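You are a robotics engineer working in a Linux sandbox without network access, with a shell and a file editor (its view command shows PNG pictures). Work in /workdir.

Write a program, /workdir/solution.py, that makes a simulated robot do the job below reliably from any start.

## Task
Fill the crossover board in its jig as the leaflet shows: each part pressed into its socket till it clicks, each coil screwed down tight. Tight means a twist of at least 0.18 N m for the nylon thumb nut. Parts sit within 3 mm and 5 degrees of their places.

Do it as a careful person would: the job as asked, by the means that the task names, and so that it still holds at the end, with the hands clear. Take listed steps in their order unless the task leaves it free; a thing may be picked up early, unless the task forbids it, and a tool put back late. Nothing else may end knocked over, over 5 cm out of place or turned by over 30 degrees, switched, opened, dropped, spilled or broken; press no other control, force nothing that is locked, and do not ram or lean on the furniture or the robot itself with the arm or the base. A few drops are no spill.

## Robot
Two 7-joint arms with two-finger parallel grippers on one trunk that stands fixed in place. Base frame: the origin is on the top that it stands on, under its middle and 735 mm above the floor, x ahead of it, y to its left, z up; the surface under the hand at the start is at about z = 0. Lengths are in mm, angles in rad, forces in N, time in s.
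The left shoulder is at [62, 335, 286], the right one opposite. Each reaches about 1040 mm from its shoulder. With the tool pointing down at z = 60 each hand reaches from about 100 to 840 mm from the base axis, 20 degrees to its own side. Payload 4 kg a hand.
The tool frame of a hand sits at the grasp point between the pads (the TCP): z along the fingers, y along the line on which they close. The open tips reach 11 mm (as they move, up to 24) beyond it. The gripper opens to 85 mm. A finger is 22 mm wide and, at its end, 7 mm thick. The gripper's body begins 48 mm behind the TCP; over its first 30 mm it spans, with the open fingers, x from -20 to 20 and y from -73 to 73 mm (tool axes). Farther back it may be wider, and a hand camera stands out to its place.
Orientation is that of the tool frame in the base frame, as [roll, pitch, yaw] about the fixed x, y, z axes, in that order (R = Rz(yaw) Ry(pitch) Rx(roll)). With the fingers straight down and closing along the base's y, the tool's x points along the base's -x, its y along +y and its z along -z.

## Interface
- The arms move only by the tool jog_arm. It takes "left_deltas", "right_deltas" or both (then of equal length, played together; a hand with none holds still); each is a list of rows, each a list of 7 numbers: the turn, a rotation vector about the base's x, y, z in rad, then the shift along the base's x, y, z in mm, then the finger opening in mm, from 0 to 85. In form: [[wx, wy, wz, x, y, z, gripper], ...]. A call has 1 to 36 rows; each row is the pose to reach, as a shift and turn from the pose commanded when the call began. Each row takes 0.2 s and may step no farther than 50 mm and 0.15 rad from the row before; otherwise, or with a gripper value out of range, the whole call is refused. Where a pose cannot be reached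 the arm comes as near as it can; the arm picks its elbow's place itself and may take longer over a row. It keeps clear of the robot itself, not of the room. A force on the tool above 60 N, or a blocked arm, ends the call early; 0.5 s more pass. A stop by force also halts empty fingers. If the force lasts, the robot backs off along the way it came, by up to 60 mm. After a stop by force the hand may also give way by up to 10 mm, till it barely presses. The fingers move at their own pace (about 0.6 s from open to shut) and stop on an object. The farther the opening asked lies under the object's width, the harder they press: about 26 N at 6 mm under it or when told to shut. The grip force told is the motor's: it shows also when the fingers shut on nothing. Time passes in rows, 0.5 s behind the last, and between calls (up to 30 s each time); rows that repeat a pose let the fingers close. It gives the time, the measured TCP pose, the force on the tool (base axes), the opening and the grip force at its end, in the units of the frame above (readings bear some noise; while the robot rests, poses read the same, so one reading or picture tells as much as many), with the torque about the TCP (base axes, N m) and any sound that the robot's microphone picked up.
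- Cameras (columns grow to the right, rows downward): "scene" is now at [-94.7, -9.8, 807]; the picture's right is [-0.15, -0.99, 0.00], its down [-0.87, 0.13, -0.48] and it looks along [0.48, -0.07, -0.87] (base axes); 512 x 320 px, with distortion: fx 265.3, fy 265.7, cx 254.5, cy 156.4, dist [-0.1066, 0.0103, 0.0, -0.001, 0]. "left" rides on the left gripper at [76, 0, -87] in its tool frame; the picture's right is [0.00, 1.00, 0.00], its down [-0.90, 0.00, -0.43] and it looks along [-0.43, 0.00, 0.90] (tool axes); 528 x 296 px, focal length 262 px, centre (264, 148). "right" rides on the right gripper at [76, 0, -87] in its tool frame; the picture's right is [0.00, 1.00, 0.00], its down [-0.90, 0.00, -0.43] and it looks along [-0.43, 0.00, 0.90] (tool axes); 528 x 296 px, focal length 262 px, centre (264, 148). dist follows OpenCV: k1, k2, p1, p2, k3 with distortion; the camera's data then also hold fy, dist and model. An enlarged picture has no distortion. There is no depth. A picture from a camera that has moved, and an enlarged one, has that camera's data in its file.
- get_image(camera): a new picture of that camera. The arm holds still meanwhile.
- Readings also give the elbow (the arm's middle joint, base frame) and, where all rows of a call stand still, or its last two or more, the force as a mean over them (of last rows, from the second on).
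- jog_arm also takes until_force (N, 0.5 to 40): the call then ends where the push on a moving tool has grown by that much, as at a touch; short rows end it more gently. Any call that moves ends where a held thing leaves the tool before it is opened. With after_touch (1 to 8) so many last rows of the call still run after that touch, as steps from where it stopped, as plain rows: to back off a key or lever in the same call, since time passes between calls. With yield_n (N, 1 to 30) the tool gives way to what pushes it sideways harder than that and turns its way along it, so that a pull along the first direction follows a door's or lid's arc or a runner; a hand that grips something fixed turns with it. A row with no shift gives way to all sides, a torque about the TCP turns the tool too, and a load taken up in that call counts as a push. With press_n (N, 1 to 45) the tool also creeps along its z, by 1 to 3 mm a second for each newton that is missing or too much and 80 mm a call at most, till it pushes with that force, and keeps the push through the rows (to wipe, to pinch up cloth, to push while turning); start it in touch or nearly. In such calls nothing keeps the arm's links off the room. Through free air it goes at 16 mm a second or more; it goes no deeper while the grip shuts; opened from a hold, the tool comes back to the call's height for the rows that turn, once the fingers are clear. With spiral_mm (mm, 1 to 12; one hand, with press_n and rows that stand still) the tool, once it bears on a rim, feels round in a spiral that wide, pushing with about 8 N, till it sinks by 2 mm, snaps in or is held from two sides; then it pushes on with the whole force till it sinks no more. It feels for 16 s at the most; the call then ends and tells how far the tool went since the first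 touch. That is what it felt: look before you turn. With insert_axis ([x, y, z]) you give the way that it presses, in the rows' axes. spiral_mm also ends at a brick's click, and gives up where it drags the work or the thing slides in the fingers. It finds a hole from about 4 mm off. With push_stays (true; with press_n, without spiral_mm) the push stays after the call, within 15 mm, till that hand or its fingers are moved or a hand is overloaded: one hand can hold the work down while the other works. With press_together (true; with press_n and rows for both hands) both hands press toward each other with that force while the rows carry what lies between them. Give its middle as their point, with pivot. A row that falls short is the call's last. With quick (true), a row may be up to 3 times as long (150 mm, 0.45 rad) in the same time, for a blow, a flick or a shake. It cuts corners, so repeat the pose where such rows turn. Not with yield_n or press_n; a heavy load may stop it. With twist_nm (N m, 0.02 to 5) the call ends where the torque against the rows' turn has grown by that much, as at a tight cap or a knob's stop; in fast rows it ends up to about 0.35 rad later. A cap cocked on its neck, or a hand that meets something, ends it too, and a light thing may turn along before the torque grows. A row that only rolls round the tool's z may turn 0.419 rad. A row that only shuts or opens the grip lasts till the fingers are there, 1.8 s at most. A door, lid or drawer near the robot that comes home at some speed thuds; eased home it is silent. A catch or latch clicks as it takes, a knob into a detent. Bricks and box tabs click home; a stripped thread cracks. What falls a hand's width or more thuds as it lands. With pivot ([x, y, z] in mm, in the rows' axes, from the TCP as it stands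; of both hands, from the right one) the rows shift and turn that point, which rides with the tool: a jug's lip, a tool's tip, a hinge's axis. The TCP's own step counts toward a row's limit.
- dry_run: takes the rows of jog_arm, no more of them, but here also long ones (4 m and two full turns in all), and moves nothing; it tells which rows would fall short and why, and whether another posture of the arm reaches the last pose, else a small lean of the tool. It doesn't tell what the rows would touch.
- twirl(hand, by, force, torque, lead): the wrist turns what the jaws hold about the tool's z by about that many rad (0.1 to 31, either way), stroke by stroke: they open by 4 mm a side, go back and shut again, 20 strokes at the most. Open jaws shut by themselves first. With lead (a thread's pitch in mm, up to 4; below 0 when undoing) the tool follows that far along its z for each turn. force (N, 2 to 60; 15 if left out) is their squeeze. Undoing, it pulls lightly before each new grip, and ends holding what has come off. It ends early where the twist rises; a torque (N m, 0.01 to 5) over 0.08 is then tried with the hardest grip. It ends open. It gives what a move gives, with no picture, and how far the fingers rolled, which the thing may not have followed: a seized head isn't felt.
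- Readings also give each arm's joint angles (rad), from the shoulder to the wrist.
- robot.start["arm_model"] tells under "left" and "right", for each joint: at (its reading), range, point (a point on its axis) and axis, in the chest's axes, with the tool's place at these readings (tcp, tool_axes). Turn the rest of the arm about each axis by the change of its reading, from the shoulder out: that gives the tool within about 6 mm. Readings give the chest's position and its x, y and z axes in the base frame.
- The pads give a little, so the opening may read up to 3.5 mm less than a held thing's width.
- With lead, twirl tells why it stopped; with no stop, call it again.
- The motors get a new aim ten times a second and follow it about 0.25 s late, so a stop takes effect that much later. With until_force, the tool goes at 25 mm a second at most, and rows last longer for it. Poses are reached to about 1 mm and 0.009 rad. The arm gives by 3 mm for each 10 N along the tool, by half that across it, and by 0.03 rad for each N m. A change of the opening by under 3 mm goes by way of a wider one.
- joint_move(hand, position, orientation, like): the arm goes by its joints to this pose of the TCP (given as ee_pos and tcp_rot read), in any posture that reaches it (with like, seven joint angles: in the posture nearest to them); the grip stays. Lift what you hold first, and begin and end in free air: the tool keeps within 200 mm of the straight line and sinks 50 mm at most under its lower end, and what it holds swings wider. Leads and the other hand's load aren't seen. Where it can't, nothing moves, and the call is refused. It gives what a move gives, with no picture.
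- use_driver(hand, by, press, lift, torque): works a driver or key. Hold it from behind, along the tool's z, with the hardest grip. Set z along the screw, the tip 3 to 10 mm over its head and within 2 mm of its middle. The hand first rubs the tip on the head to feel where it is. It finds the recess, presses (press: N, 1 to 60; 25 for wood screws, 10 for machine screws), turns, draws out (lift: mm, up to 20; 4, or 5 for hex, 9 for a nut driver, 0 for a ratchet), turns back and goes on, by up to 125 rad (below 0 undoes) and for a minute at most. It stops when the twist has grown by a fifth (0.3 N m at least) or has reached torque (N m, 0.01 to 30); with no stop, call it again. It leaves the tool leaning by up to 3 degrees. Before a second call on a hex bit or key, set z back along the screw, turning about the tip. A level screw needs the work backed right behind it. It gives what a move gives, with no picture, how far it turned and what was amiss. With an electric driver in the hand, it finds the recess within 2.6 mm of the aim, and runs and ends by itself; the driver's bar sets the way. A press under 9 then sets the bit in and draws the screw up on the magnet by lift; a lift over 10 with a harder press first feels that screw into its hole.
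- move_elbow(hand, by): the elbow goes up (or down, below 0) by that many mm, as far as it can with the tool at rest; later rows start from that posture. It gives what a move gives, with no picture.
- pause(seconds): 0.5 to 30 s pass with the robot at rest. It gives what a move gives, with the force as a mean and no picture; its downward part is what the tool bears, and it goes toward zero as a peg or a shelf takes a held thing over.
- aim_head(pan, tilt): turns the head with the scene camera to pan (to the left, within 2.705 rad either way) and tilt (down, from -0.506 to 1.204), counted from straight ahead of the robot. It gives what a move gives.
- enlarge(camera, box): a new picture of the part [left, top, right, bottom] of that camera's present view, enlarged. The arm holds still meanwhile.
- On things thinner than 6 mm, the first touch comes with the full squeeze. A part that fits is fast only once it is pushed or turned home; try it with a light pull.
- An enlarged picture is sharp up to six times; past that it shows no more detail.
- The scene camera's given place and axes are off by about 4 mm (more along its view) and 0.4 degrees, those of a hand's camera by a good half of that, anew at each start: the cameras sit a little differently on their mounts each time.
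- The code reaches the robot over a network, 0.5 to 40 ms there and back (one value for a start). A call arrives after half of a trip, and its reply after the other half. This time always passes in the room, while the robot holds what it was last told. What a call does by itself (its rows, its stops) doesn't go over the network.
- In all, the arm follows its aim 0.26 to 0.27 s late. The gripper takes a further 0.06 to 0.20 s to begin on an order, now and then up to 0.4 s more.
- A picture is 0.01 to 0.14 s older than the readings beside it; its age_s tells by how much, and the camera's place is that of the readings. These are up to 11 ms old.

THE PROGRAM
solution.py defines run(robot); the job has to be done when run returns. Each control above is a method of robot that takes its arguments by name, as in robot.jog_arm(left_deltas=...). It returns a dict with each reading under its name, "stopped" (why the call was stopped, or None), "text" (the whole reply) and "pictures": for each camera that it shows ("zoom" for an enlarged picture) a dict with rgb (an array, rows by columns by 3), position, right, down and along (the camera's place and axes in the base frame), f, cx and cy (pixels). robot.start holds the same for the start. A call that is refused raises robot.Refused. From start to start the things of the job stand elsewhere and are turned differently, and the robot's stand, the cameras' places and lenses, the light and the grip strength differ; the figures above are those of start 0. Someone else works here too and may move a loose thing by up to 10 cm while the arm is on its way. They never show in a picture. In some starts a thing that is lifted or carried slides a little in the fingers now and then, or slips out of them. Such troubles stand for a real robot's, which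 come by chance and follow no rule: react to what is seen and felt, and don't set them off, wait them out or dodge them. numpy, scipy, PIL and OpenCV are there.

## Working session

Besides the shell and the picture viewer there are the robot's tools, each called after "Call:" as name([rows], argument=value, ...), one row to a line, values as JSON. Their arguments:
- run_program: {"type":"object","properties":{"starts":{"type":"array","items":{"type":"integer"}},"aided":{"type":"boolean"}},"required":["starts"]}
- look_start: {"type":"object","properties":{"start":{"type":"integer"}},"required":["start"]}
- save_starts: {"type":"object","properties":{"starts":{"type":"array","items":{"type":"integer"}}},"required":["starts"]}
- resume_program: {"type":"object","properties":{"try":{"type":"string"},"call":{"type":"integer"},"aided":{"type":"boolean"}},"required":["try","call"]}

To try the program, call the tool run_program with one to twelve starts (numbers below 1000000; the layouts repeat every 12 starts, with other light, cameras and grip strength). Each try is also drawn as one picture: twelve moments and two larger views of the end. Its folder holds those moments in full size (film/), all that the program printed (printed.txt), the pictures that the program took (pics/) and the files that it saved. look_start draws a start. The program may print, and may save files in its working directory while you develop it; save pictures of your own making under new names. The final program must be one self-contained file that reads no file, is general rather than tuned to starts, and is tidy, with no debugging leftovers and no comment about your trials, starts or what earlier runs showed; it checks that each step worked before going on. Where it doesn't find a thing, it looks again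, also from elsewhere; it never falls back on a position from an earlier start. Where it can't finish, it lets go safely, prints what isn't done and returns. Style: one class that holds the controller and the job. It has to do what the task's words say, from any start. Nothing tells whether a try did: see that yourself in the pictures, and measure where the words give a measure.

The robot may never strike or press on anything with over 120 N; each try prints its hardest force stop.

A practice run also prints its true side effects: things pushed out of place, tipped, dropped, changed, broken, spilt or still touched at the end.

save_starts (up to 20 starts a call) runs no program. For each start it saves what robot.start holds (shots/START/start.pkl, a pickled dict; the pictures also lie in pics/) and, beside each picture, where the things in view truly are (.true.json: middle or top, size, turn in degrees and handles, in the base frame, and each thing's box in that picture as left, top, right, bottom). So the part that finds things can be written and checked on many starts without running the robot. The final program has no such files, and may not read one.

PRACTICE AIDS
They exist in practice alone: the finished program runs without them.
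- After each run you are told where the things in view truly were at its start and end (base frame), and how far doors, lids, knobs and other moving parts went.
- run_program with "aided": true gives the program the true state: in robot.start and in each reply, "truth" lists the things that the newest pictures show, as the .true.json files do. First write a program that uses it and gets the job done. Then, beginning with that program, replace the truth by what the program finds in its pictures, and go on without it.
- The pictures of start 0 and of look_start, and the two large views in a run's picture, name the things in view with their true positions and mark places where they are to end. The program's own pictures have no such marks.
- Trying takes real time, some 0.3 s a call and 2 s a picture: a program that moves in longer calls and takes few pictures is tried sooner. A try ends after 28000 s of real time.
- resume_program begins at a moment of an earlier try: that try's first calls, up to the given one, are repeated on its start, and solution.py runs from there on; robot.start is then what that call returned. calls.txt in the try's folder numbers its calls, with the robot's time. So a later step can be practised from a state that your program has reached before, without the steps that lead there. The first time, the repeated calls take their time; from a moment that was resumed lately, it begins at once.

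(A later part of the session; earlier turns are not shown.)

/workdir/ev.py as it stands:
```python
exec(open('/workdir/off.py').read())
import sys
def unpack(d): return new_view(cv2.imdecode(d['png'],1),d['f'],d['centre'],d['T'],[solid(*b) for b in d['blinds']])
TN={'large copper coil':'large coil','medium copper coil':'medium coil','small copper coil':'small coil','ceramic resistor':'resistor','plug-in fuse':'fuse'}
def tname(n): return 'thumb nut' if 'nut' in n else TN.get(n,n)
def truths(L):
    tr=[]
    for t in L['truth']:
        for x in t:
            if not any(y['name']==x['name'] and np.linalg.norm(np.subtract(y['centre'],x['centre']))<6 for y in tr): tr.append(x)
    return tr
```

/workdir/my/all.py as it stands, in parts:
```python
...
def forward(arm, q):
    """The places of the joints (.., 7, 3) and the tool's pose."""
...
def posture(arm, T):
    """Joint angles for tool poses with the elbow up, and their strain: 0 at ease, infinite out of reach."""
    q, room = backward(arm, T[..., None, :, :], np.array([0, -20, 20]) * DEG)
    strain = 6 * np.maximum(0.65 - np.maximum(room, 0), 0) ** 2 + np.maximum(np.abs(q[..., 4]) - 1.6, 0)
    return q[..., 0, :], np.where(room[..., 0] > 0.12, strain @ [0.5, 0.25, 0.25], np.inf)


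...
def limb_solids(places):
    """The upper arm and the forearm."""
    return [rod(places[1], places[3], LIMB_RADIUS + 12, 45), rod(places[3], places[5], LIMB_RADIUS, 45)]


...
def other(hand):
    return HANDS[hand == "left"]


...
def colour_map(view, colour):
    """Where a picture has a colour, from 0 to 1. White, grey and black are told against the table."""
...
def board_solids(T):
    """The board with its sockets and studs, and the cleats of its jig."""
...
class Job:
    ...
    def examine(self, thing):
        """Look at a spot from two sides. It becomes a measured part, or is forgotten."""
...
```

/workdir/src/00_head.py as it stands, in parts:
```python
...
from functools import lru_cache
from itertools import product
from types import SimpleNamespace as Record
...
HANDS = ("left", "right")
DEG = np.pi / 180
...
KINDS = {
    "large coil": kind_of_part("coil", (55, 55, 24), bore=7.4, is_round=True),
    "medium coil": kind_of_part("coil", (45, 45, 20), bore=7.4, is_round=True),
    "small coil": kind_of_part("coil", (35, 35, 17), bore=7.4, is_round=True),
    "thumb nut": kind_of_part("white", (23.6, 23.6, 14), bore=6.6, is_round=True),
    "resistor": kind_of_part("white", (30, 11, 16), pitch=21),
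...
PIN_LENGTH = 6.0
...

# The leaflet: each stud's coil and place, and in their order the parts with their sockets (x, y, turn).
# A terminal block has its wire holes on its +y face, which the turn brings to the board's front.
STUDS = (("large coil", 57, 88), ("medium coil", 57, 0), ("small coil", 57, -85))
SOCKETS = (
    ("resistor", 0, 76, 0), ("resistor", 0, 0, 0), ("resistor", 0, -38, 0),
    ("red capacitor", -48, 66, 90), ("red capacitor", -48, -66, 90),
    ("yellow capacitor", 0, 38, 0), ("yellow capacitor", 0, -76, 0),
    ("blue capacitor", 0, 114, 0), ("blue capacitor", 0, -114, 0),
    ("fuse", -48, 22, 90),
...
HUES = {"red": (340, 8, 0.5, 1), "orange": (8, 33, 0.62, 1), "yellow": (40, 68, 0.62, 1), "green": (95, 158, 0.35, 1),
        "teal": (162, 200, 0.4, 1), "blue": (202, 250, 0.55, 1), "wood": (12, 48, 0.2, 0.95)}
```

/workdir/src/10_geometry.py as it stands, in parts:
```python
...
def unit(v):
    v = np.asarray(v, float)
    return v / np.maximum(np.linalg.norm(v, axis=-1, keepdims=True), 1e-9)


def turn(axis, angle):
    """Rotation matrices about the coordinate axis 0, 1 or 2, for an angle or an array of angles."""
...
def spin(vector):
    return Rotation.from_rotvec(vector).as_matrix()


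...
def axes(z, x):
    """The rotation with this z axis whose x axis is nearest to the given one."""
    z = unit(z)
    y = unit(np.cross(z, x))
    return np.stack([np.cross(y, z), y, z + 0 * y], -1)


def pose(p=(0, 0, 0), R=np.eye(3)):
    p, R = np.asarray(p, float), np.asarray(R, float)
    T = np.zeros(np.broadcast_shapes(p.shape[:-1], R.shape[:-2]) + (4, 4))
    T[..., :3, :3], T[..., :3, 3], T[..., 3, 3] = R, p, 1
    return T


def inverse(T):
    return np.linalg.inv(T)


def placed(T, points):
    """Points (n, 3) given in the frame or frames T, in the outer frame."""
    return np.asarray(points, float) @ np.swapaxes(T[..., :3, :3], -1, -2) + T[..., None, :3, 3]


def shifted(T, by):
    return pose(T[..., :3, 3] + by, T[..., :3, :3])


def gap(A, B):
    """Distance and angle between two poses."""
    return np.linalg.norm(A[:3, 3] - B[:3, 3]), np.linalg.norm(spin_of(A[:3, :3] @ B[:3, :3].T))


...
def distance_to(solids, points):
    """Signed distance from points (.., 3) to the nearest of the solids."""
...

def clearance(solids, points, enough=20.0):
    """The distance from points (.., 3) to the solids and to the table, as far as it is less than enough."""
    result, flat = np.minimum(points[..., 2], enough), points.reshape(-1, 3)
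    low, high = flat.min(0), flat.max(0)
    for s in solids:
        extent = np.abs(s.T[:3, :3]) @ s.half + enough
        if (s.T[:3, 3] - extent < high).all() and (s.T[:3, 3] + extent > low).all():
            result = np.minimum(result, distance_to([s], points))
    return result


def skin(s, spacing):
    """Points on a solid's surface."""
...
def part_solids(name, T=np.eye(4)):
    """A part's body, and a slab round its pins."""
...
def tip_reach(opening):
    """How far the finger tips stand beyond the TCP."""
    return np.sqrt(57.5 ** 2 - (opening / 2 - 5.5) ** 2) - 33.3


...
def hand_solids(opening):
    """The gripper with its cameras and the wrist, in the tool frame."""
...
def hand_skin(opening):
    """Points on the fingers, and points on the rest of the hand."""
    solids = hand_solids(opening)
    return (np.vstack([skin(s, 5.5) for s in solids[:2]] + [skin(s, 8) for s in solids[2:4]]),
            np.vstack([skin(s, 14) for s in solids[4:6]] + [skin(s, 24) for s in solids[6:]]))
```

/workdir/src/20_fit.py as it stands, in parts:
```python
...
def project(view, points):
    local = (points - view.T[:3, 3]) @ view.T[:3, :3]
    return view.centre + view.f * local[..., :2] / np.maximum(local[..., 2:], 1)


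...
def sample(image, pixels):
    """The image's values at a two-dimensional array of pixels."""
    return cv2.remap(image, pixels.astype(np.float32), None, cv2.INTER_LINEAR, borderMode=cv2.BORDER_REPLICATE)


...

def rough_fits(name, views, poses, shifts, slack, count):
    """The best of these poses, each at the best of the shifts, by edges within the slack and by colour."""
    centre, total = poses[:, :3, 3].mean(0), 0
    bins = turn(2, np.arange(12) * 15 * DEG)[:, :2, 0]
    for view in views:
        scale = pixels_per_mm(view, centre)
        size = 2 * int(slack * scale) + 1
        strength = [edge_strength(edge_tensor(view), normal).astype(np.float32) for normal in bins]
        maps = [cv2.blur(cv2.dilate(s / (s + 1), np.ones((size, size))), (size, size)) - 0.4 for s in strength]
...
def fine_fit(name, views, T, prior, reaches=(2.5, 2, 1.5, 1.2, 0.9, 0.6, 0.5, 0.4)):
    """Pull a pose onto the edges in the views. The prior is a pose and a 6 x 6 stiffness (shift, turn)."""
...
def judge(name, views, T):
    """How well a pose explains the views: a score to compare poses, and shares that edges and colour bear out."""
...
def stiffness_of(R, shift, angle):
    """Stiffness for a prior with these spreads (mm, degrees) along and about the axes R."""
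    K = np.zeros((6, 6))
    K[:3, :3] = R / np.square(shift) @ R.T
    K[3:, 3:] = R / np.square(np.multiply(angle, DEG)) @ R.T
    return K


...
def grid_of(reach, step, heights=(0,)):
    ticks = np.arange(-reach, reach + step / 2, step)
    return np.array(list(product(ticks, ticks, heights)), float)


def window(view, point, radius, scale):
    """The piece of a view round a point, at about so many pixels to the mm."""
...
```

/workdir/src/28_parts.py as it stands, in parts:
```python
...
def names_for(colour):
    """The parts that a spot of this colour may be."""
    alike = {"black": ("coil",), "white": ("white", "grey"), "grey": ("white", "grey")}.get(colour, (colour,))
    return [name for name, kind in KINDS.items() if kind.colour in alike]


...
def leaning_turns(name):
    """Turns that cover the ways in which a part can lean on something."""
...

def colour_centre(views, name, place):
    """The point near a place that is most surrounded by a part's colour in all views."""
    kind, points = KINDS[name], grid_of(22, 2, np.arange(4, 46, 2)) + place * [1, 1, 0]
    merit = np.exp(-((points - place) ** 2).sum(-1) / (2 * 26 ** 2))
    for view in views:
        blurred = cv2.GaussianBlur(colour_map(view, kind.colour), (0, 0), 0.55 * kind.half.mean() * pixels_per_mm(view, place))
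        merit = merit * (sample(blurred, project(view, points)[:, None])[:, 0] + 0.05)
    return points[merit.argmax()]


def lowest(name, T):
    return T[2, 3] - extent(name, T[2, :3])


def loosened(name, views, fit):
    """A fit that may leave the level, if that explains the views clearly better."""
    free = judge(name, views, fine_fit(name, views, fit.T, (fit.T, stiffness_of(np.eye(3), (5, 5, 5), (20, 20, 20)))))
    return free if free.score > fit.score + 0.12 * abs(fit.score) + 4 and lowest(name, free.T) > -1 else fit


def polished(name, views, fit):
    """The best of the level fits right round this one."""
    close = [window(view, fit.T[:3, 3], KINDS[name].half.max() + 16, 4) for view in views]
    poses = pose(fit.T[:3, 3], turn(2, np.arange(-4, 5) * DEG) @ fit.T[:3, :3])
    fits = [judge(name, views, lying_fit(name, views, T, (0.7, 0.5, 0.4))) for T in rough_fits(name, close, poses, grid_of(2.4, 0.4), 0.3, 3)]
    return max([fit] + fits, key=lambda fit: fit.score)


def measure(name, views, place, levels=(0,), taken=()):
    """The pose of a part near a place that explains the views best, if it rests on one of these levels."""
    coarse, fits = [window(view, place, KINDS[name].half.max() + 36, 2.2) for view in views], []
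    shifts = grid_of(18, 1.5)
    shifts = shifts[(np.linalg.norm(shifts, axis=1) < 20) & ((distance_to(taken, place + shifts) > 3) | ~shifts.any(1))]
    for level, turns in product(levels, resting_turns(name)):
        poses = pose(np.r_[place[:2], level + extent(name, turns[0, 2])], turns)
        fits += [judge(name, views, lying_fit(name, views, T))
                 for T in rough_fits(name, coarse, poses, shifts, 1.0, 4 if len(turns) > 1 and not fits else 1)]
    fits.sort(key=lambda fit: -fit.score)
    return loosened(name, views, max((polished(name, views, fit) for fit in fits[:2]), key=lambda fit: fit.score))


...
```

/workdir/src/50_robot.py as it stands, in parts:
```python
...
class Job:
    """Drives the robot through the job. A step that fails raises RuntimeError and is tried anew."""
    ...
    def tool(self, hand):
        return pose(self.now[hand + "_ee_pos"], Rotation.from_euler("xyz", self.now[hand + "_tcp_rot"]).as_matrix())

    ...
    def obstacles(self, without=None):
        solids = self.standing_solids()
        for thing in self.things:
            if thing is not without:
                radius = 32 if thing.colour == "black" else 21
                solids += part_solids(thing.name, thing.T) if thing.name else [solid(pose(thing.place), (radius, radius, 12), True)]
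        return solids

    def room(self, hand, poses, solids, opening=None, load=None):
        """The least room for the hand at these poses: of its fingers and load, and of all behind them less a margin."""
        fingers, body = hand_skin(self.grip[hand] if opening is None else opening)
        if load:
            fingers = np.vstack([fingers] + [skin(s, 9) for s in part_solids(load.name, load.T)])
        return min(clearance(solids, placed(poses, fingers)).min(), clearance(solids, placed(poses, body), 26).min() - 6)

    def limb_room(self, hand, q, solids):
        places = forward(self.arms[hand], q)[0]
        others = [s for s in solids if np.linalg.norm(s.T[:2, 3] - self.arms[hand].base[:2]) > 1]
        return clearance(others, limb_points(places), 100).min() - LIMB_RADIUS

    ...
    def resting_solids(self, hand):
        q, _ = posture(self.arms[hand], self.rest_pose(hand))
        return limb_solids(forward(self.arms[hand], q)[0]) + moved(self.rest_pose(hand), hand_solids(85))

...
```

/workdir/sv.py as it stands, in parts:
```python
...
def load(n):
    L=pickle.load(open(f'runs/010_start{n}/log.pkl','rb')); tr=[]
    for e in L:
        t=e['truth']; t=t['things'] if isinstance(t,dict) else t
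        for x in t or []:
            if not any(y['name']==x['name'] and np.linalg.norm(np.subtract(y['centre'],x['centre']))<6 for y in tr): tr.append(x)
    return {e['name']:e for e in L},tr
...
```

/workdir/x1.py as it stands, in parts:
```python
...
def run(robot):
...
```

View /workdir/my/a.png

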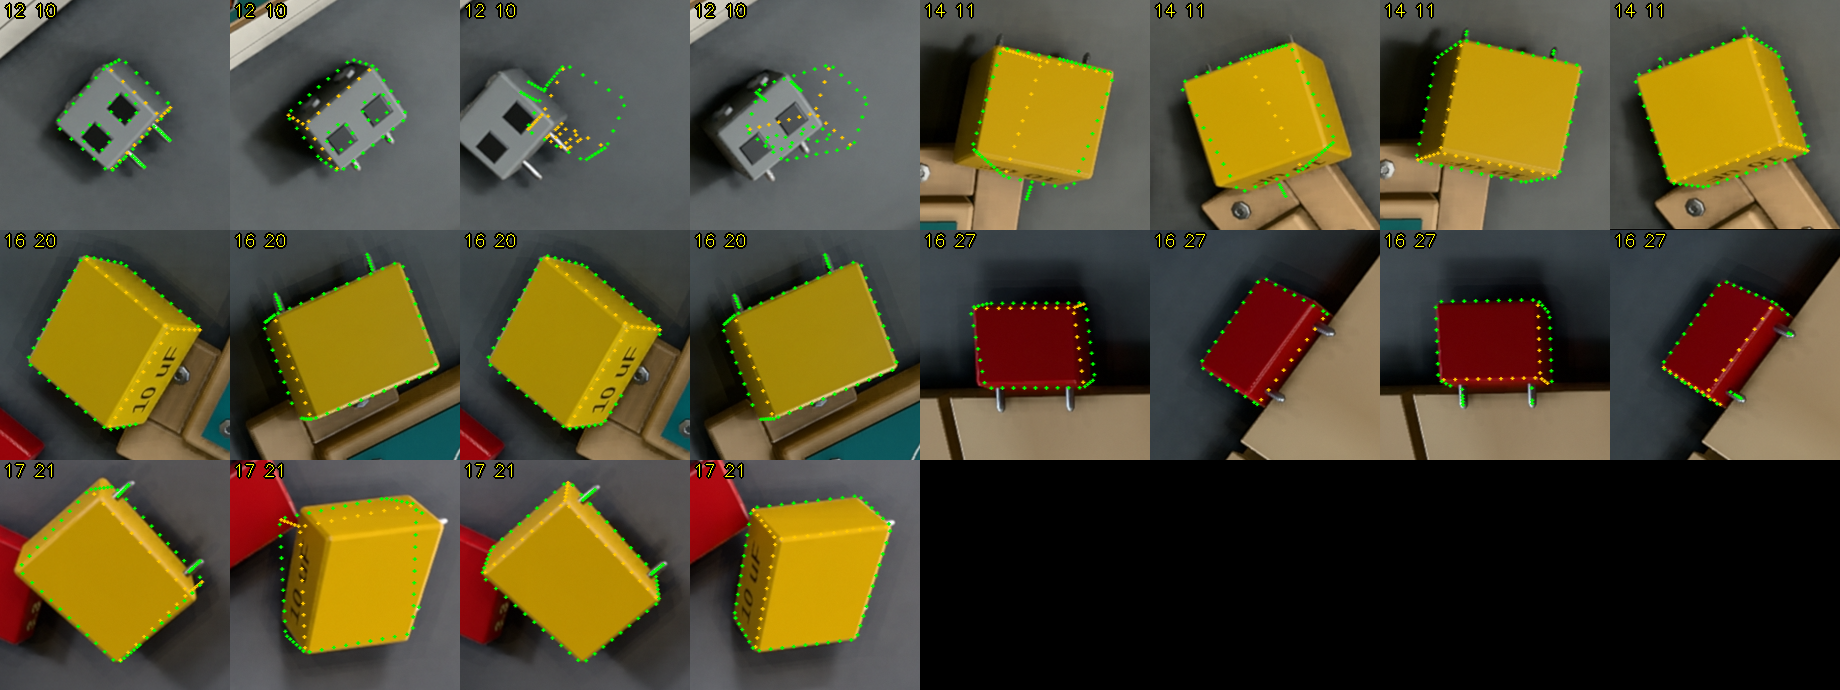

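```bash
cd /workdir
python3 - <<'E'
def sub(f,a,b):
    s=open(f).read(); assert a in s,(f,a); open(f,'w').write(s.replace(a,b))
def between(f,a,b,new):
    s=open(f).read(); i=s.index(a); j=s.index(b,i) if b else len(s); open(f,'w').write(s[:i]+new+s[j:])
f='src/28_parts.py'
between(f,'def colour_centre','def lowest','')
between(f,'def loosened','def polished','''def free_fit(name, views, T, reaches=(3.5, 3, 2.5, 2, 1.5, 1.2, 0.9, 0.6, 0.5, 0.4)):
    """A fine fit that may tilt and rise, but not sink into the table."""
    T = fine_fit(name, views, T, (T, stiffness_of(np.eye(3), (5, 5, 5), (20, 20, 20))), reaches)
    if lowest(name, T) < -0.2:
        T = shifted(T, -lowest(name, T) * Z)
        T = fine_fit(name, views, T, (T, stiffness_of(np.eye(3), (5, 5, 0.03), (3, 3, 20))), reaches[-4:])
    return judge(name, views, T)


def best_of(fits):
    return max(fits, key=lambda fit: fit.score)


def rather(fit, rival):
    """A fit, unless its less likely rival explains the views clearly better."""
    return rival if rival.score > fit.score + 0.12 * abs(fit.score) + 4 else fit


''')
sub(f,'return max([fit] + fits, key=lambda fit: fit.score)','return best_of([fit] + fits)')
between(f,'    fits.sort(','','''    fit = best_of(polished(name, views, fit) for fit in sorted(fits, key=lambda fit: -fit.score)[:2])
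    if fit.quality < 0.08 and fit.colour < 0.5:
        return fit
    poses = pose(np.r_[fit.T[:2, 3], max(levels) + KINDS[name].half.min()], leaning_turns(name))
    shifts = grid_of(7.5, 2.5, np.arange(min(levels) - max(levels), 12, 3.5))
    starts = [fit.T] + (rough_fits(name, coarse, poses, shifts, 1.6, 8) if fit.quality < 0.72 else [])
    return rather(fit, best_of(free_fit(name, views, T) for T in starts))


def is_sound(fit):
    return fit.quality > 0.33 and fit.score > 30 and fit.colour > 0.25


def identify(views, spot, levels, taken):
    """The parts that the views show at a spot, apart from the solids already taken."""
    names, parts = names_for(spot.colour), []
    for name, kind in KINDS.items():
        if kind.colour in HUES and kind.colour != "wood" and name not in names:
            if sample(colour_map(views[0], kind.colour), project(views[0], spot.place + grid_of(12, 3))[None]).mean() > 0.25:
                names.append(name)
    for fit in sorted((measure(name, views, spot.place, levels, taken) for name in names), key=lambda fit: -fit.score):
        body = part_solids(fit.name, fit.T)[0]
        if is_sound(fit) and distance_to(taken, np.vstack([skin(body, 6), fit.T[None, :3, 3]])).min() > -3:
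            parts.append(fit)
            taken = [*taken, body]
    return parts


def measure_held(name, views, tool, T):
    """A held part's pose: it may have slid and turned between the pads, and a round one about its own axis."""
    kind, R = KINDS[name], tool[:3, :3]
    stiffness = stiffness_of(R, (4, 0.1, 4), (0.4, 10, 0.4))
    if kind.is_round:
        stiffness[3:, 3:] = stiffness_of(axes(T[:3, 2], R[:, 1]), (1, 1, 1), (10, 0.4, 25))[3:, 3:]
    close = [window(view, T[:3, 3], kind.half.max() + 22, 3.5) for view in views]
    poses = pose(T[:3, 3], spin(np.arange(-30, 31, 3)[:, None] * DEG * R[:, 1]) @ T[:3, :3])
    slid = rough_fits(name, close, poses, grid_of(9, 0.75)[:, [0, 2, 1]] @ R.T, 0.5, 4)

    def fitted(start, reaches=(0.9, 0.7, 0.5, 0.4, 0.3)):
        return judge(name, views, fine_fit(name, views, start, (start, stiffness), reaches))

    fit = best_of([fitted(T), fitted(T, (2, 1.5, 1.2, 0.9, 0.6, 0.4, 0.3))] + [fitted(P) for P in slid if gap(P, T)[0] < 2.5 and gap(P, T)[1] < 0.1])
    fit = rather(fit, best_of(map(fitted, slid)))
    if kind.keyed or kind.is_round and kind.pitch:
        turned = best_of(judge(name, views, fit.T @ pose(R=turn(2, angle * DEG))) for angle in ([180] if kind.keyed else range(10, 180, 10)))
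        fit = fitted(turned.T) if turned.score > fit.score + (4 if kind.keyed else 1) else fit
    return fit
''')
f='src/10_geometry.py'
between(f,'def clearance','    low, high = flat','''def clearance(solids, points, enough=20.0, floor=0.0):
    """The distance from points (.., 3) to the solids and to the floor level, as far as it is less than enough."""
    result, flat = np.minimum(points[..., 2] - floor, enough), points.reshape(-1, 3)
''')
sub('src/50_robot.py','min(clearance(solids, placed(poses, fingers)).min(),','min(clearance(solids, placed(poses, fingers), floor=-3).min(),')
sub('src/20_fit.py',"def rough_fits(name, views, poses, shifts, slack, count):","def rough_fits(name, views, poses, shifts, slack, count):")
E
cat > src/30_plan.py <<'E'


# ---------------------------------------------------------------- grips

def pinches(name, up):
    """Where fingers can close on a part that has this direction up: line, width, middle, contact points and their area."""
    kind, half = KINDS[name], KINDS[name].half

    def face(a, b, reach_a, reach_b):
        ticks = [(np.arange(n) + 0.5) * 2 * reach / n - reach for reach in (reach_a, reach_b) for n in [int(1.5 * reach)]]
        points = np.array([s * a + t * b for s, t in product(*ticks)])
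        return points, 4 * reach_a * reach_b / len(points)

    if kind.is_round:
        level = unit(np.cross(Z, up)) if abs(up[2]) < 0.99 else X
        ways = [(way, 2 * half[0], 0 * Z, *face(np.cross(Z, way), Z, 3.5, half[2])) for way in turn(2, np.arange(0, 180, 15) * DEG) @ level]
    else:
        ways = [(X, 2 * half[0], 0 * Z, *face(Y, Z, half[1], half[2])), (Y, 2 * half[1], 0 * Z, *face(X, Z, half[0], half[2]))]
    if kind.pitch:
        tips = np.vstack([face(X, Y, 2.5, 2.5)[0] + side * kind.pitch / 2 * X for side in (1, -1)])
        ways.append((Z, 2 * half[2] + PIN_LENGTH, -PIN_LENGTH / 2 * Z, tips, 4.2))
    else:
        ways.append((Z, 2 * half[2], 0 * Z, *face(X, Y, 0.7 * half[0], 0.7 * half[0])))
    return [way for way in ways if abs(way[0] @ up) < 0.56]


def grips_on(name, T):
    """Tool poses that grip a part where it lies, with the width gripped and how poor each grip is."""
    R, poses, widths, costs = T[:3, :3], [], [], []
    aside, height = (a.ravel() for a in np.meshgrid(np.arange(-21, 21.1, 1.5), (1.4, 3.5, 6, 9, 13.5)))
    for (way, width, middle, points, cell), tilt, flip in product(pinches(name, R[2]), range(-60, 61, 12), (1, -1)):
        y, centre, tip = flip * R @ way, placed(T, [middle])[0], tip_reach(width)
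        z = spin(tilt * DEG * y) @ unit(y * y[2] - Z)
        x = np.cross(y, z)
        corner = 11 * abs(x[2]) + (width / 2 + 9) * abs(y[2])
        depth = (max(lowest(name, T), 0) + height + corner - centre[2] - aside * x[2]) / z[2]
        across, along = points @ R.T @ x - aside[:, None], points @ R.T @ z - depth[:, None]
        area = cell * ((np.abs(across) < 11) & (along < 0) & (along > -36)).sum(1)
        enough = 0.85 * cell * len(points) if KINDS[name].bore and not way[2] else 110
        good = area >= (0.65 * enough if KINDS[name].bore else 36)
        poses.append(pose(centre + np.outer(aside, x) + np.outer(depth - tip, z), np.stack([x, y, z], 1))[good])
        widths.append(np.full(good.sum(), width))
        costs.append((2.5 * np.maximum(1 - area / enough, 0) * (2 if KINDS[name].bore else 1) + 1.5 * (1 + z[2]) + abs(tilt) / 100
                      + 0.015 * np.abs(aside) + 0.03 * height + 2 * abs(y[2]) + 1.5 * way[2])[good])
    return np.vstack(poses), np.concatenate(widths), np.concatenate(costs)


def backed(T, by):
    """Tool poses drawn back along their own z."""
    return shifted(T, -np.multiply.outer(by, T[:3, 2]))


def between_hands(first, first_opening, second, second_opening):
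    """The least room between two hands; the second may be at several poses."""
    fingers, body = hand_skin(round(second_opening))
    local, solids = inverse(first) @ second, hand_solids(first_opening)
    return min(clearance(solids, placed(local, fingers), 8, -np.inf).min(), clearance(solids, placed(local, body), 16, -np.inf).min() - 7)


def takeovers(name, giver, width, rolls=None):
    """Grips on a part's top end that keep clear of the giver's grip. All poses are in the part's frame."""
    kind, found = KINDS[name], []
    thickness, height = 2 * kind.half[1:]
    if rolls is None:
        rolls = np.arctan2(giver[1, 1], giver[0, 1]) + np.arange(4) * 90 * DEG if kind.is_round else (0, np.pi)
    for roll, (cover, aside) in product(rolls, product(np.arange(min(height - 4, 19), 6.4, -1.1), [0])):
        if found and found[-1].roll == roll:
            continue
        taker = pose((height / 2 - cover + tip_reach(thickness)) * Z, turn(2, roll) @ axes(-Z, X))
        room = min(between_hands(giver, width, backed(taker, [0, 10, 25, 55]), thickness + 8),
                   between_hands(giver, width, taker, thickness),
                   between_hands(taker, thickness, backed(giver, [0, 10, 25, 55]), width + 9))
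        if room > 1.7:
            found.append(Record(T=taker, width=thickness, roll=roll, cost=25 / cover + 1 / room))
    return sorted(found, key=lambda grip: grip.cost)


def meeting_poses(hand, giver, taker):
    """Poses of a part at which this hand might give it to the other, for two grips in the part's frame."""
    middle = giver[:3, 2] + taker[:3, 2]
    frame = axes(giver[:3, 2] - taker[:3, 2], middle if np.linalg.norm(middle) > 0.1 else giver[:3, 0])
    level = axes(-Y if hand == "left" else Y, -Z)
    turns = np.array([turn(2, yaw * DEG) @ turn(0, pitch * DEG) @ level @ turn(2, roll * DEG) @ frame.T
                      for yaw, pitch, roll in product((-40, -20, 0, 20, 40), (-15, 0, 15), range(-180, 180, 20))])
    turns = turns[np.maximum(turns[:, 2] @ giver[:3, 2], turns[:, 2] @ taker[:3, 2]) < 0.1]
    return pose(np.array(list(product((330, 400, 460), (-70, 0, 70), (90, 125, 170))))[:, None], turns).reshape(-1, 4, 4)


def levelled(name, up):
    """The direction in a part's frame, near this one, that is up when it rests on the table."""
    if KINDS[name].is_round and abs(up[2]) < 0.7:
        return unit(up * [1, 1, 0])
    return np.sign(up) * np.eye(3)[np.abs(up).argmax()]
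E
sed -i 's/for roll, (cover, aside) in product(rolls, product(np.arange(min(height - 4, 19), 6.4, -1.1), \[0\])):/for roll, cover in product(rolls, np.arange(min(height - 4, 19), 6.4, -1.1)):/' src/30_plan.py
cat > src/54_plan.py <<'E'

    # ------------------------------------------------------------ planning

    def free_grips(self, hand, thing):
        """The grips on a thing that this hand can take and lift, the best first."""
        arm, solids = self.arms[hand], self.obstacles(thing) + self.resting_solids(other(hand))
        poses, widths, costs = grips_on(thing.name, thing.T)
        q, strain = posture(arm, poses)
        strain += 0.4 * posture(arm, shifted(poses, -APPROACH * poses[:, :3, 2]))[1] + 0.12 * np.abs(q[:, 6])
        plays, margins, extras = np.array(GRIP_PLAYS).T
        costs = (costs + strain)[:, None] + extras
        order = np.argsort(costs, axis=None)[:np.isfinite(costs).sum()]
        near = [s for s in solids if distance_to([s], thing.place) < 90]
        body = np.vstack([skin(s, 9) for s in part_solids(thing.name, thing.T)])
        touching, blocked = min(clearance(near, body, floor=-99).min(), 1), {}
        for k, option in zip(*np.unravel_index(order, costs.shape)):
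            T, opening, turned = poses[k], round(widths[k] + 2 * plays[option]), poses[k, :3, :3].tobytes()
            if blocked.get(turned, 0) > 12 or clearance(near, placed(T, hand_skin(opening)[0]), 4, -3).min() < margins[option]:
                continue
            way_in = min(self.room(hand, backed(T, [0, 12, 28, APPROACH]), solids, opening), self.room(hand, T, solids, round(widths[k])))
            if way_in < margins[option] or self.limb_room(hand, q[k], solids) < 10:
                blocked[turned] = blocked.get(turned, 0) + (1 if way_in > -12 else 5)
                continue
            for way in (Z, -T[:3, 2]):
                lifts = np.outer([5, 14, 28, 45], way)
                if (clearance(near, body + lifts[:, None]).min() > touching - 1.5 and np.isfinite(posture(arm, shifted(T, lifts[-1]))[1])
                        and self.room(hand, shifted(T, lifts), solids, round(widths[k])) >= margins[option]):
                    yield Record(hand=hand, T=inverse(thing.T) @ T, width=widths[k], opening=opening, lift=lifts[-1], cost=costs[k, option])
                    break

    def seating(self, hand, name, grip, target):
        """The easiest free tool pose at which a grip (in the part's frame) has the part at its target, or None."""
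        kind, arm, solids = KINDS[name], self.arms[hand], self.obstacles() + self.resting_solids(other(hand))
        turns = turn(2, np.arange(0, 360, 15 if kind.bore else 360 if kind.keyed else 180) * DEG)
        parts = target @ pose(R=np.vstack([turns, turns @ turn(0, np.pi)]) if kind.bore else turns)
        poses = parts @ grip.T
        q, cost = posture(arm, poses)
        twist = -q[:, 6] * arm.sign[6] - (STROKE / 2 if name == "thumb nut" else 0)
        cost += 0.3 * posture(arm, shifted(poses, 45 * Z))[1] + 0.15 * np.abs(twist)
        cost[poses[:, 2, 2] > (-0.99 if name == "thumb nut" else -0.3)] = np.inf
        for k in np.argsort(cost)[:np.isfinite(cost).sum()]:
            T = shifted(poses[k], 3 * Z)
            ways = np.vstack([shifted(T, np.outer([0, 20, 45], Z)), backed(T, [15, 30, 50])])
            if self.room(hand, ways, solids, round(grip.width + 7)) > 2 and self.limb_room(hand, q[k], solids) > 10:
                return Record(T=poses[k], part=parts[k], cost=cost[k])
        return None

    def meeting(self, hand, giver, taker):
        """The easiest free pose of the part for a handover from this hand, or None."""
        parts, solids = meeting_poses(hand, giver.T, taker.T), self.obstacles()
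        hands, grips = (hand, other(hand)), (giver, taker)
        postures = [posture(self.arms[h], parts @ grip.T) for h, grip in zip(hands, grips)]
        over_board = distance_to(board_solids(self.board)[:1], parts[:, :3, 3] * [1, 1, 0]) < 40
        cost = sum(strain + 0.05 * np.abs(q[:, 6]) for q, strain in postures) + parts[:, 2, 3] / 120 + 0.5 * over_board
        for k in np.argsort(cost)[:min(250, np.isfinite(cost).sum())]:
            ways = [parts[k] @ np.vstack([backed(giver.T, [0, 70]), backed(giver.T, 70) @ pose(np.outer([45, -45], Y))]),
                    parts[k] @ backed(taker.T, [0, APPROACH])]
            limbs = [limb_solids(forward(self.arms[h], q[k])[0]) for h, (q, _) in zip(hands, postures)]
            if all(self.room(h, way, solids + limb, 50) > 12 and self.limb_room(h, q[k], solids + limb) > 20 and posture(self.arms[h], way)[1].max() < 2
                   for h, way, limb, (q, _) in zip(hands, ways, limbs[::-1], postures)):
                return Record(T=parts[k], cost=cost[k])
        return None

    def handover_plan(self, hand, name, giver, target):
        """How the other hand takes the part over from this grip and seats it, or None."""
        plans = []
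        for taker in takeovers(name, giver.T, giver.width)[:2]:
            seat = self.seating(other(hand), name, taker, target)
            meeting = seat and self.meeting(hand, giver, taker)
            if meeting:
                plans.append(Record(taker=taker, T=meeting.T, cost=taker.cost + seat.cost + 0.5 * meeting.cost - 2))
        return min(plans, key=lambda plan: plan.cost, default=None)

    def grip_to_finish(self, hand, thing, target):
        """The best grip of this hand from which the thing gets to its target without being put down, or None."""
        best, tried, name = None, {}, thing.name
        if not KINDS[name].bore and not np.isfinite(posture(self.arms[other(hand)], target @ pose(28 * Z, turn(2, [0, np.pi]) @ axes(-Z, X)))[1]).any():
            return None
        for grip in islice(self.free_grips(hand, thing), 600):
            if best and grip.cost > best.cost - best.sequel + 0.8 or sum(tried.values()) > 14:
                break
            turned = np.round(grip.T[:3, :3], 2).tobytes()
            if abs(grip.T[2, 1]) > 0.5 or tried.get(turned, 0) > (0 if KINDS[name].bore else 1):
                continue
            if name == "thumb nut" and abs(grip.T[2, 2]) < 0.99 or not KINDS[name].bore and not takeovers(name, grip.T, grip.width):
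                continue
            tried[turned] = tried.get(turned, 0) + 1
            sequel = self.seating(hand, name, grip, target) if KINDS[name].bore else self.handover_plan(hand, name, grip, target)
            if sequel and (best is None or grip.cost + sequel.cost < best.cost):
                best, grip.sequel, grip.cost = grip, sequel.cost, grip.cost + sequel.cost
        return best

    def grip_to_move(self, thing):
        grips = [grip for hand in HANDS for grip in islice(self.free_grips(hand, thing), 1)]
        return min(grips, key=lambda grip: grip.cost, default=None)
E
python3 - <<'E'
def sub(f,a,b):
    s=open(f).read(); assert a in s,(f,a); open(f,'w').write(s.replace(a,b))
sub('/workdir/src/00_head.py','import product','import islice, product')
sub('/workdir/src/00_head.py','''# The leaflet: each''','''# How far a hand comes in along its fingers, and the wrist's stroke on a nut (rad).
APPROACH = 55.0
STROKE = 4.4
# The play of each open finger beside a part, the room then wanted round the hand, and what that choice costs.
GRIP_PLAYS = ((5, 3, 0), (3, 2, 0.8), (2, 1, 2))

# The leaflet: each''')
sub('/workdir/src/54_plan.py','turn(2, [0, np.pi])','turn(2, np.array([0, np.pi]))')
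E
cat > t15.py <<'E'
exec(open('/workdir/ev.py').read())
from multiprocessing import Pool
st=pickle.load(open('shots/0/start.pkl','rb'))
class Rb: start=st
R=pickle.load(open('my/fits.pkl','rb'))
def targets(B):
    out=[(n,B@pose((x,y,KINDS[n].half[2]-7))) for n,x,y in STUDS]+[('thumb nut',B@pose((x,y,2*KINDS[n].half[2]))) for n,x,y in STUDS]
    return out+[(n,B@pose((x,y,KINDS[n].half[2]),turn(2,a*DEG))) for n,x,y,a in SOCKETS]
def world(out):
    L=pickle.load(open(out[0][0]+'/log.pkl','rb')); j=Job(Rb); j.board,j.leaflet=L['board'],L['leaflet']; j.fixtures=[Record(**f) for f in L['fixtures']]
    for r,k,th,F in sorted(out,key=lambda o:-o[3][0]['score']):
        f=Record(**F[0])
        if f.quality>.33 and f.score>30 and all(gap(f.T,t.T)[0]>10 for t in j.things):
            if (r[-2:],k) in (('14',11),('16',27),('17',21)): f=measure(f.name,[unpack(v) for v in L['log'][k]['views']],th['place'])
            j.things.append(Record(name=f.name,T=f.T,place=f.T[:3,3],colour=th['colour']))
    return j
def one(a):
    out,tr=a
    if not out: return ''
    j=world(out); txt=[f'{out[0][0]} {len(j.things)}']
    for n,tg in targets(j.board):
        c=[t for t in j.things if t.name==n]
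        if c:
            t=c[0]; t0=time.time(); G=[g for h in HANDS for g in [j.grip_to_finish(h,t,tg)] if g]; g=min(G,key=lambda g:g.cost,default=None); t1=time.time()-t0
            m=j.grip_to_move(t) if g is None or g.cost>4 else None
            d=lambda g:f"{g.hand[0]} c{g.cost:.1f} tilt{np.degrees(np.arccos(-(t.T@g.T)[2,2])):.0f} play{(g.opening-g.width)/2:.0f} {'XYZ'[np.abs(g.T[:3,1]).argmax()]}" if g else '-'
            if g is None or g.cost>4 or t1>12: txt.append(f"  {n[:8]:8} {t.place[:2].round()} {t1:.0f}s fin {d(g)} seq{g.sequel if g else 0:.1f} | move {d(m)}")
            j.things=[x for x in j.things if x is not t]
        j.mounted.append(Record(name=n,T=tg))
    return '\n'.join(txt)
if __name__=='__main__':
    t=time.time()
    for s in Pool(2).imap(one,[R[int(a)] for a in sys.argv[1:]] or R): print(s,flush=True)
    print(time.time()-t)
E
export OMP_NUM_THREADS=1 OPENBLAS_NUM_THREADS=1; timeout 500 python3 t15.py 0 1
```

```text
runs/011_start12 18
  thumb nu [ 146. -374.] 7s fin - seq0.0 | move l c0.9 tilt24 play5 X
  yellow c [192. 143.] 31s fin r c0.3 tilt0 play5 X seq0.1 | move -
  blue cap [ 145. -210.] 131s fin l c2.4 tilt12 play5 X seq1.9 | move -
  fuse     [ 188. -184.] 21s fin l c4.5 tilt0 play5 X seq2.6 | move l c0.1 tilt0 play5 X
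  green te [ 424. -448.] 56s fin r c3.3 tilt0 play5 X seq2.3 | move -
  grey ter [ 224. -104.] 45s fin r c4.2 tilt12 play5 X seq1.9 | move l c0.2 tilt0 play5 X
  grey ter [ 471. -132.] 20s fin r c4.3 tilt12 play5 X seq1.5 | move l c0.3 tilt1 play5 X
runs/013_start13 17
  thumb nu [241.   1.] 4s fin - seq0.0 | move r c2.4 tilt15 play5 X
  red capa [ 137. -177.] 13s fin l c1.0 tilt0 play5 X seq0.9 | move -
  yellow c [133.  -4.] 20s fin r c1.2 tilt12 play5 X seq1.0 | move -
  blue cap [ 292. -331.] 38s fin l c1.4 tilt15 play5 X seq0.4 | move -
  fuse     [ 329. -349.] 24s fin l c5.8 tilt0 play5 X seq2.6 | move l c0.6 tilt12 play5 X
  grey ter [461. 168.] 3s fin - seq0.0 | move l c2.3 tilt36 play5 X
  grey ter [  33. -457.] 12s fin - seq0.0 | move r c0.7 tilt36 play5 X
351.707142829895
```

```bash
cd /workdir
cat > t16.py <<'E'
import cProfile,pstats,sys
sys.argv=['']; exec(open('t15.py').read().split("if __name__")[0])
for out,tr in R:
    G=[(k,F[0]['name'],F[0]['T'][:3,3].round(),int(F[0]['score']),round(F[0]['quality'],2),round(F[0]['colour'],2)) for r,k,th,F in out if F[0]['name']=='thumb nut' and F[0]['quality']>.3]
    if out: print(out[0][0][-2:],[(g[0],g[2].tolist(),*map(float,g[3:])) for g in G if g[2][2]!=7 or g[3]<60],len(G))
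j=world(R[0][0]); T=targets(j.board)
def go():
    for n in ('green terminal block','yellow capacitor'):
        t=[t for t in j.things if t.name==n][0]; tg=[x for m,x in T if m==n][0]
        for h in HANDS: j.grip_to_finish(h,t,tg)
cProfile.run('go()','my/prof'); pstats.Stats('my/prof').sort_stats('cumtime').print_stats(12)
E
OMP_NUM_THREADS=1 python3 t16.py 2>&1 | cut -c1-170 | grep -v '^$'
```

```text
12 [] 3
13 [(22, [241.0, 1.0, 12.0], 37.0, 0.43, 0.6499999761581421)] 3
14 [] 3
16 [] 3
17 [] 3
18 [] 2
19 [] 3
20 [] 3
21 [] 3
22 [] 2
23 [] 3
Tue Dec 22 23:58:22 2026    my/prof
         32207578 function calls in 61.082 seconds
   Ordered by: cumulative time
   List reduced from 200 to 12 due to restriction <12>
   ncalls  tottime  percall  cumtime  percall filename:lineno(function)
        1    0.000    0.000   61.082   61.082 {built-in method builtins.exec}
        1    0.000    0.000   61.081   61.081 <string>:1(<module>)
        1    0.000    0.000   61.081   61.081 /workdir/t16.py:7(go)
        4    0.018    0.004   61.081   15.270 /workdir/my/all.py:1486(grip_to_finish)
      893    0.233    0.000   47.520    0.053 /workdir/my/all.py:1040(takeovers)
    31536    0.223    0.000   45.023    0.001 /workdir/my/all.py:1033(between_hands)
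    73444    9.970    0.000   39.143    0.001 /workdir/my/all.py:172(clearance)
   421003   14.032    0.000   19.941    0.000 /workdir/my/all.py:158(distance_to)
    31586    0.210    0.000   10.488    0.000 /workdir/my/all.py:232(hand_solids)
   445656    2.156    0.000    9.416    0.000 /workdir/my/all.py:148(block)
      992    0.053    0.000    8.525    0.009 /workdir/my/all.py:1416(free_grips)
  3142408    8.442    0.000    8.442    0.000 {method 'reduce' of 'numpy.ufunc' objects}
```

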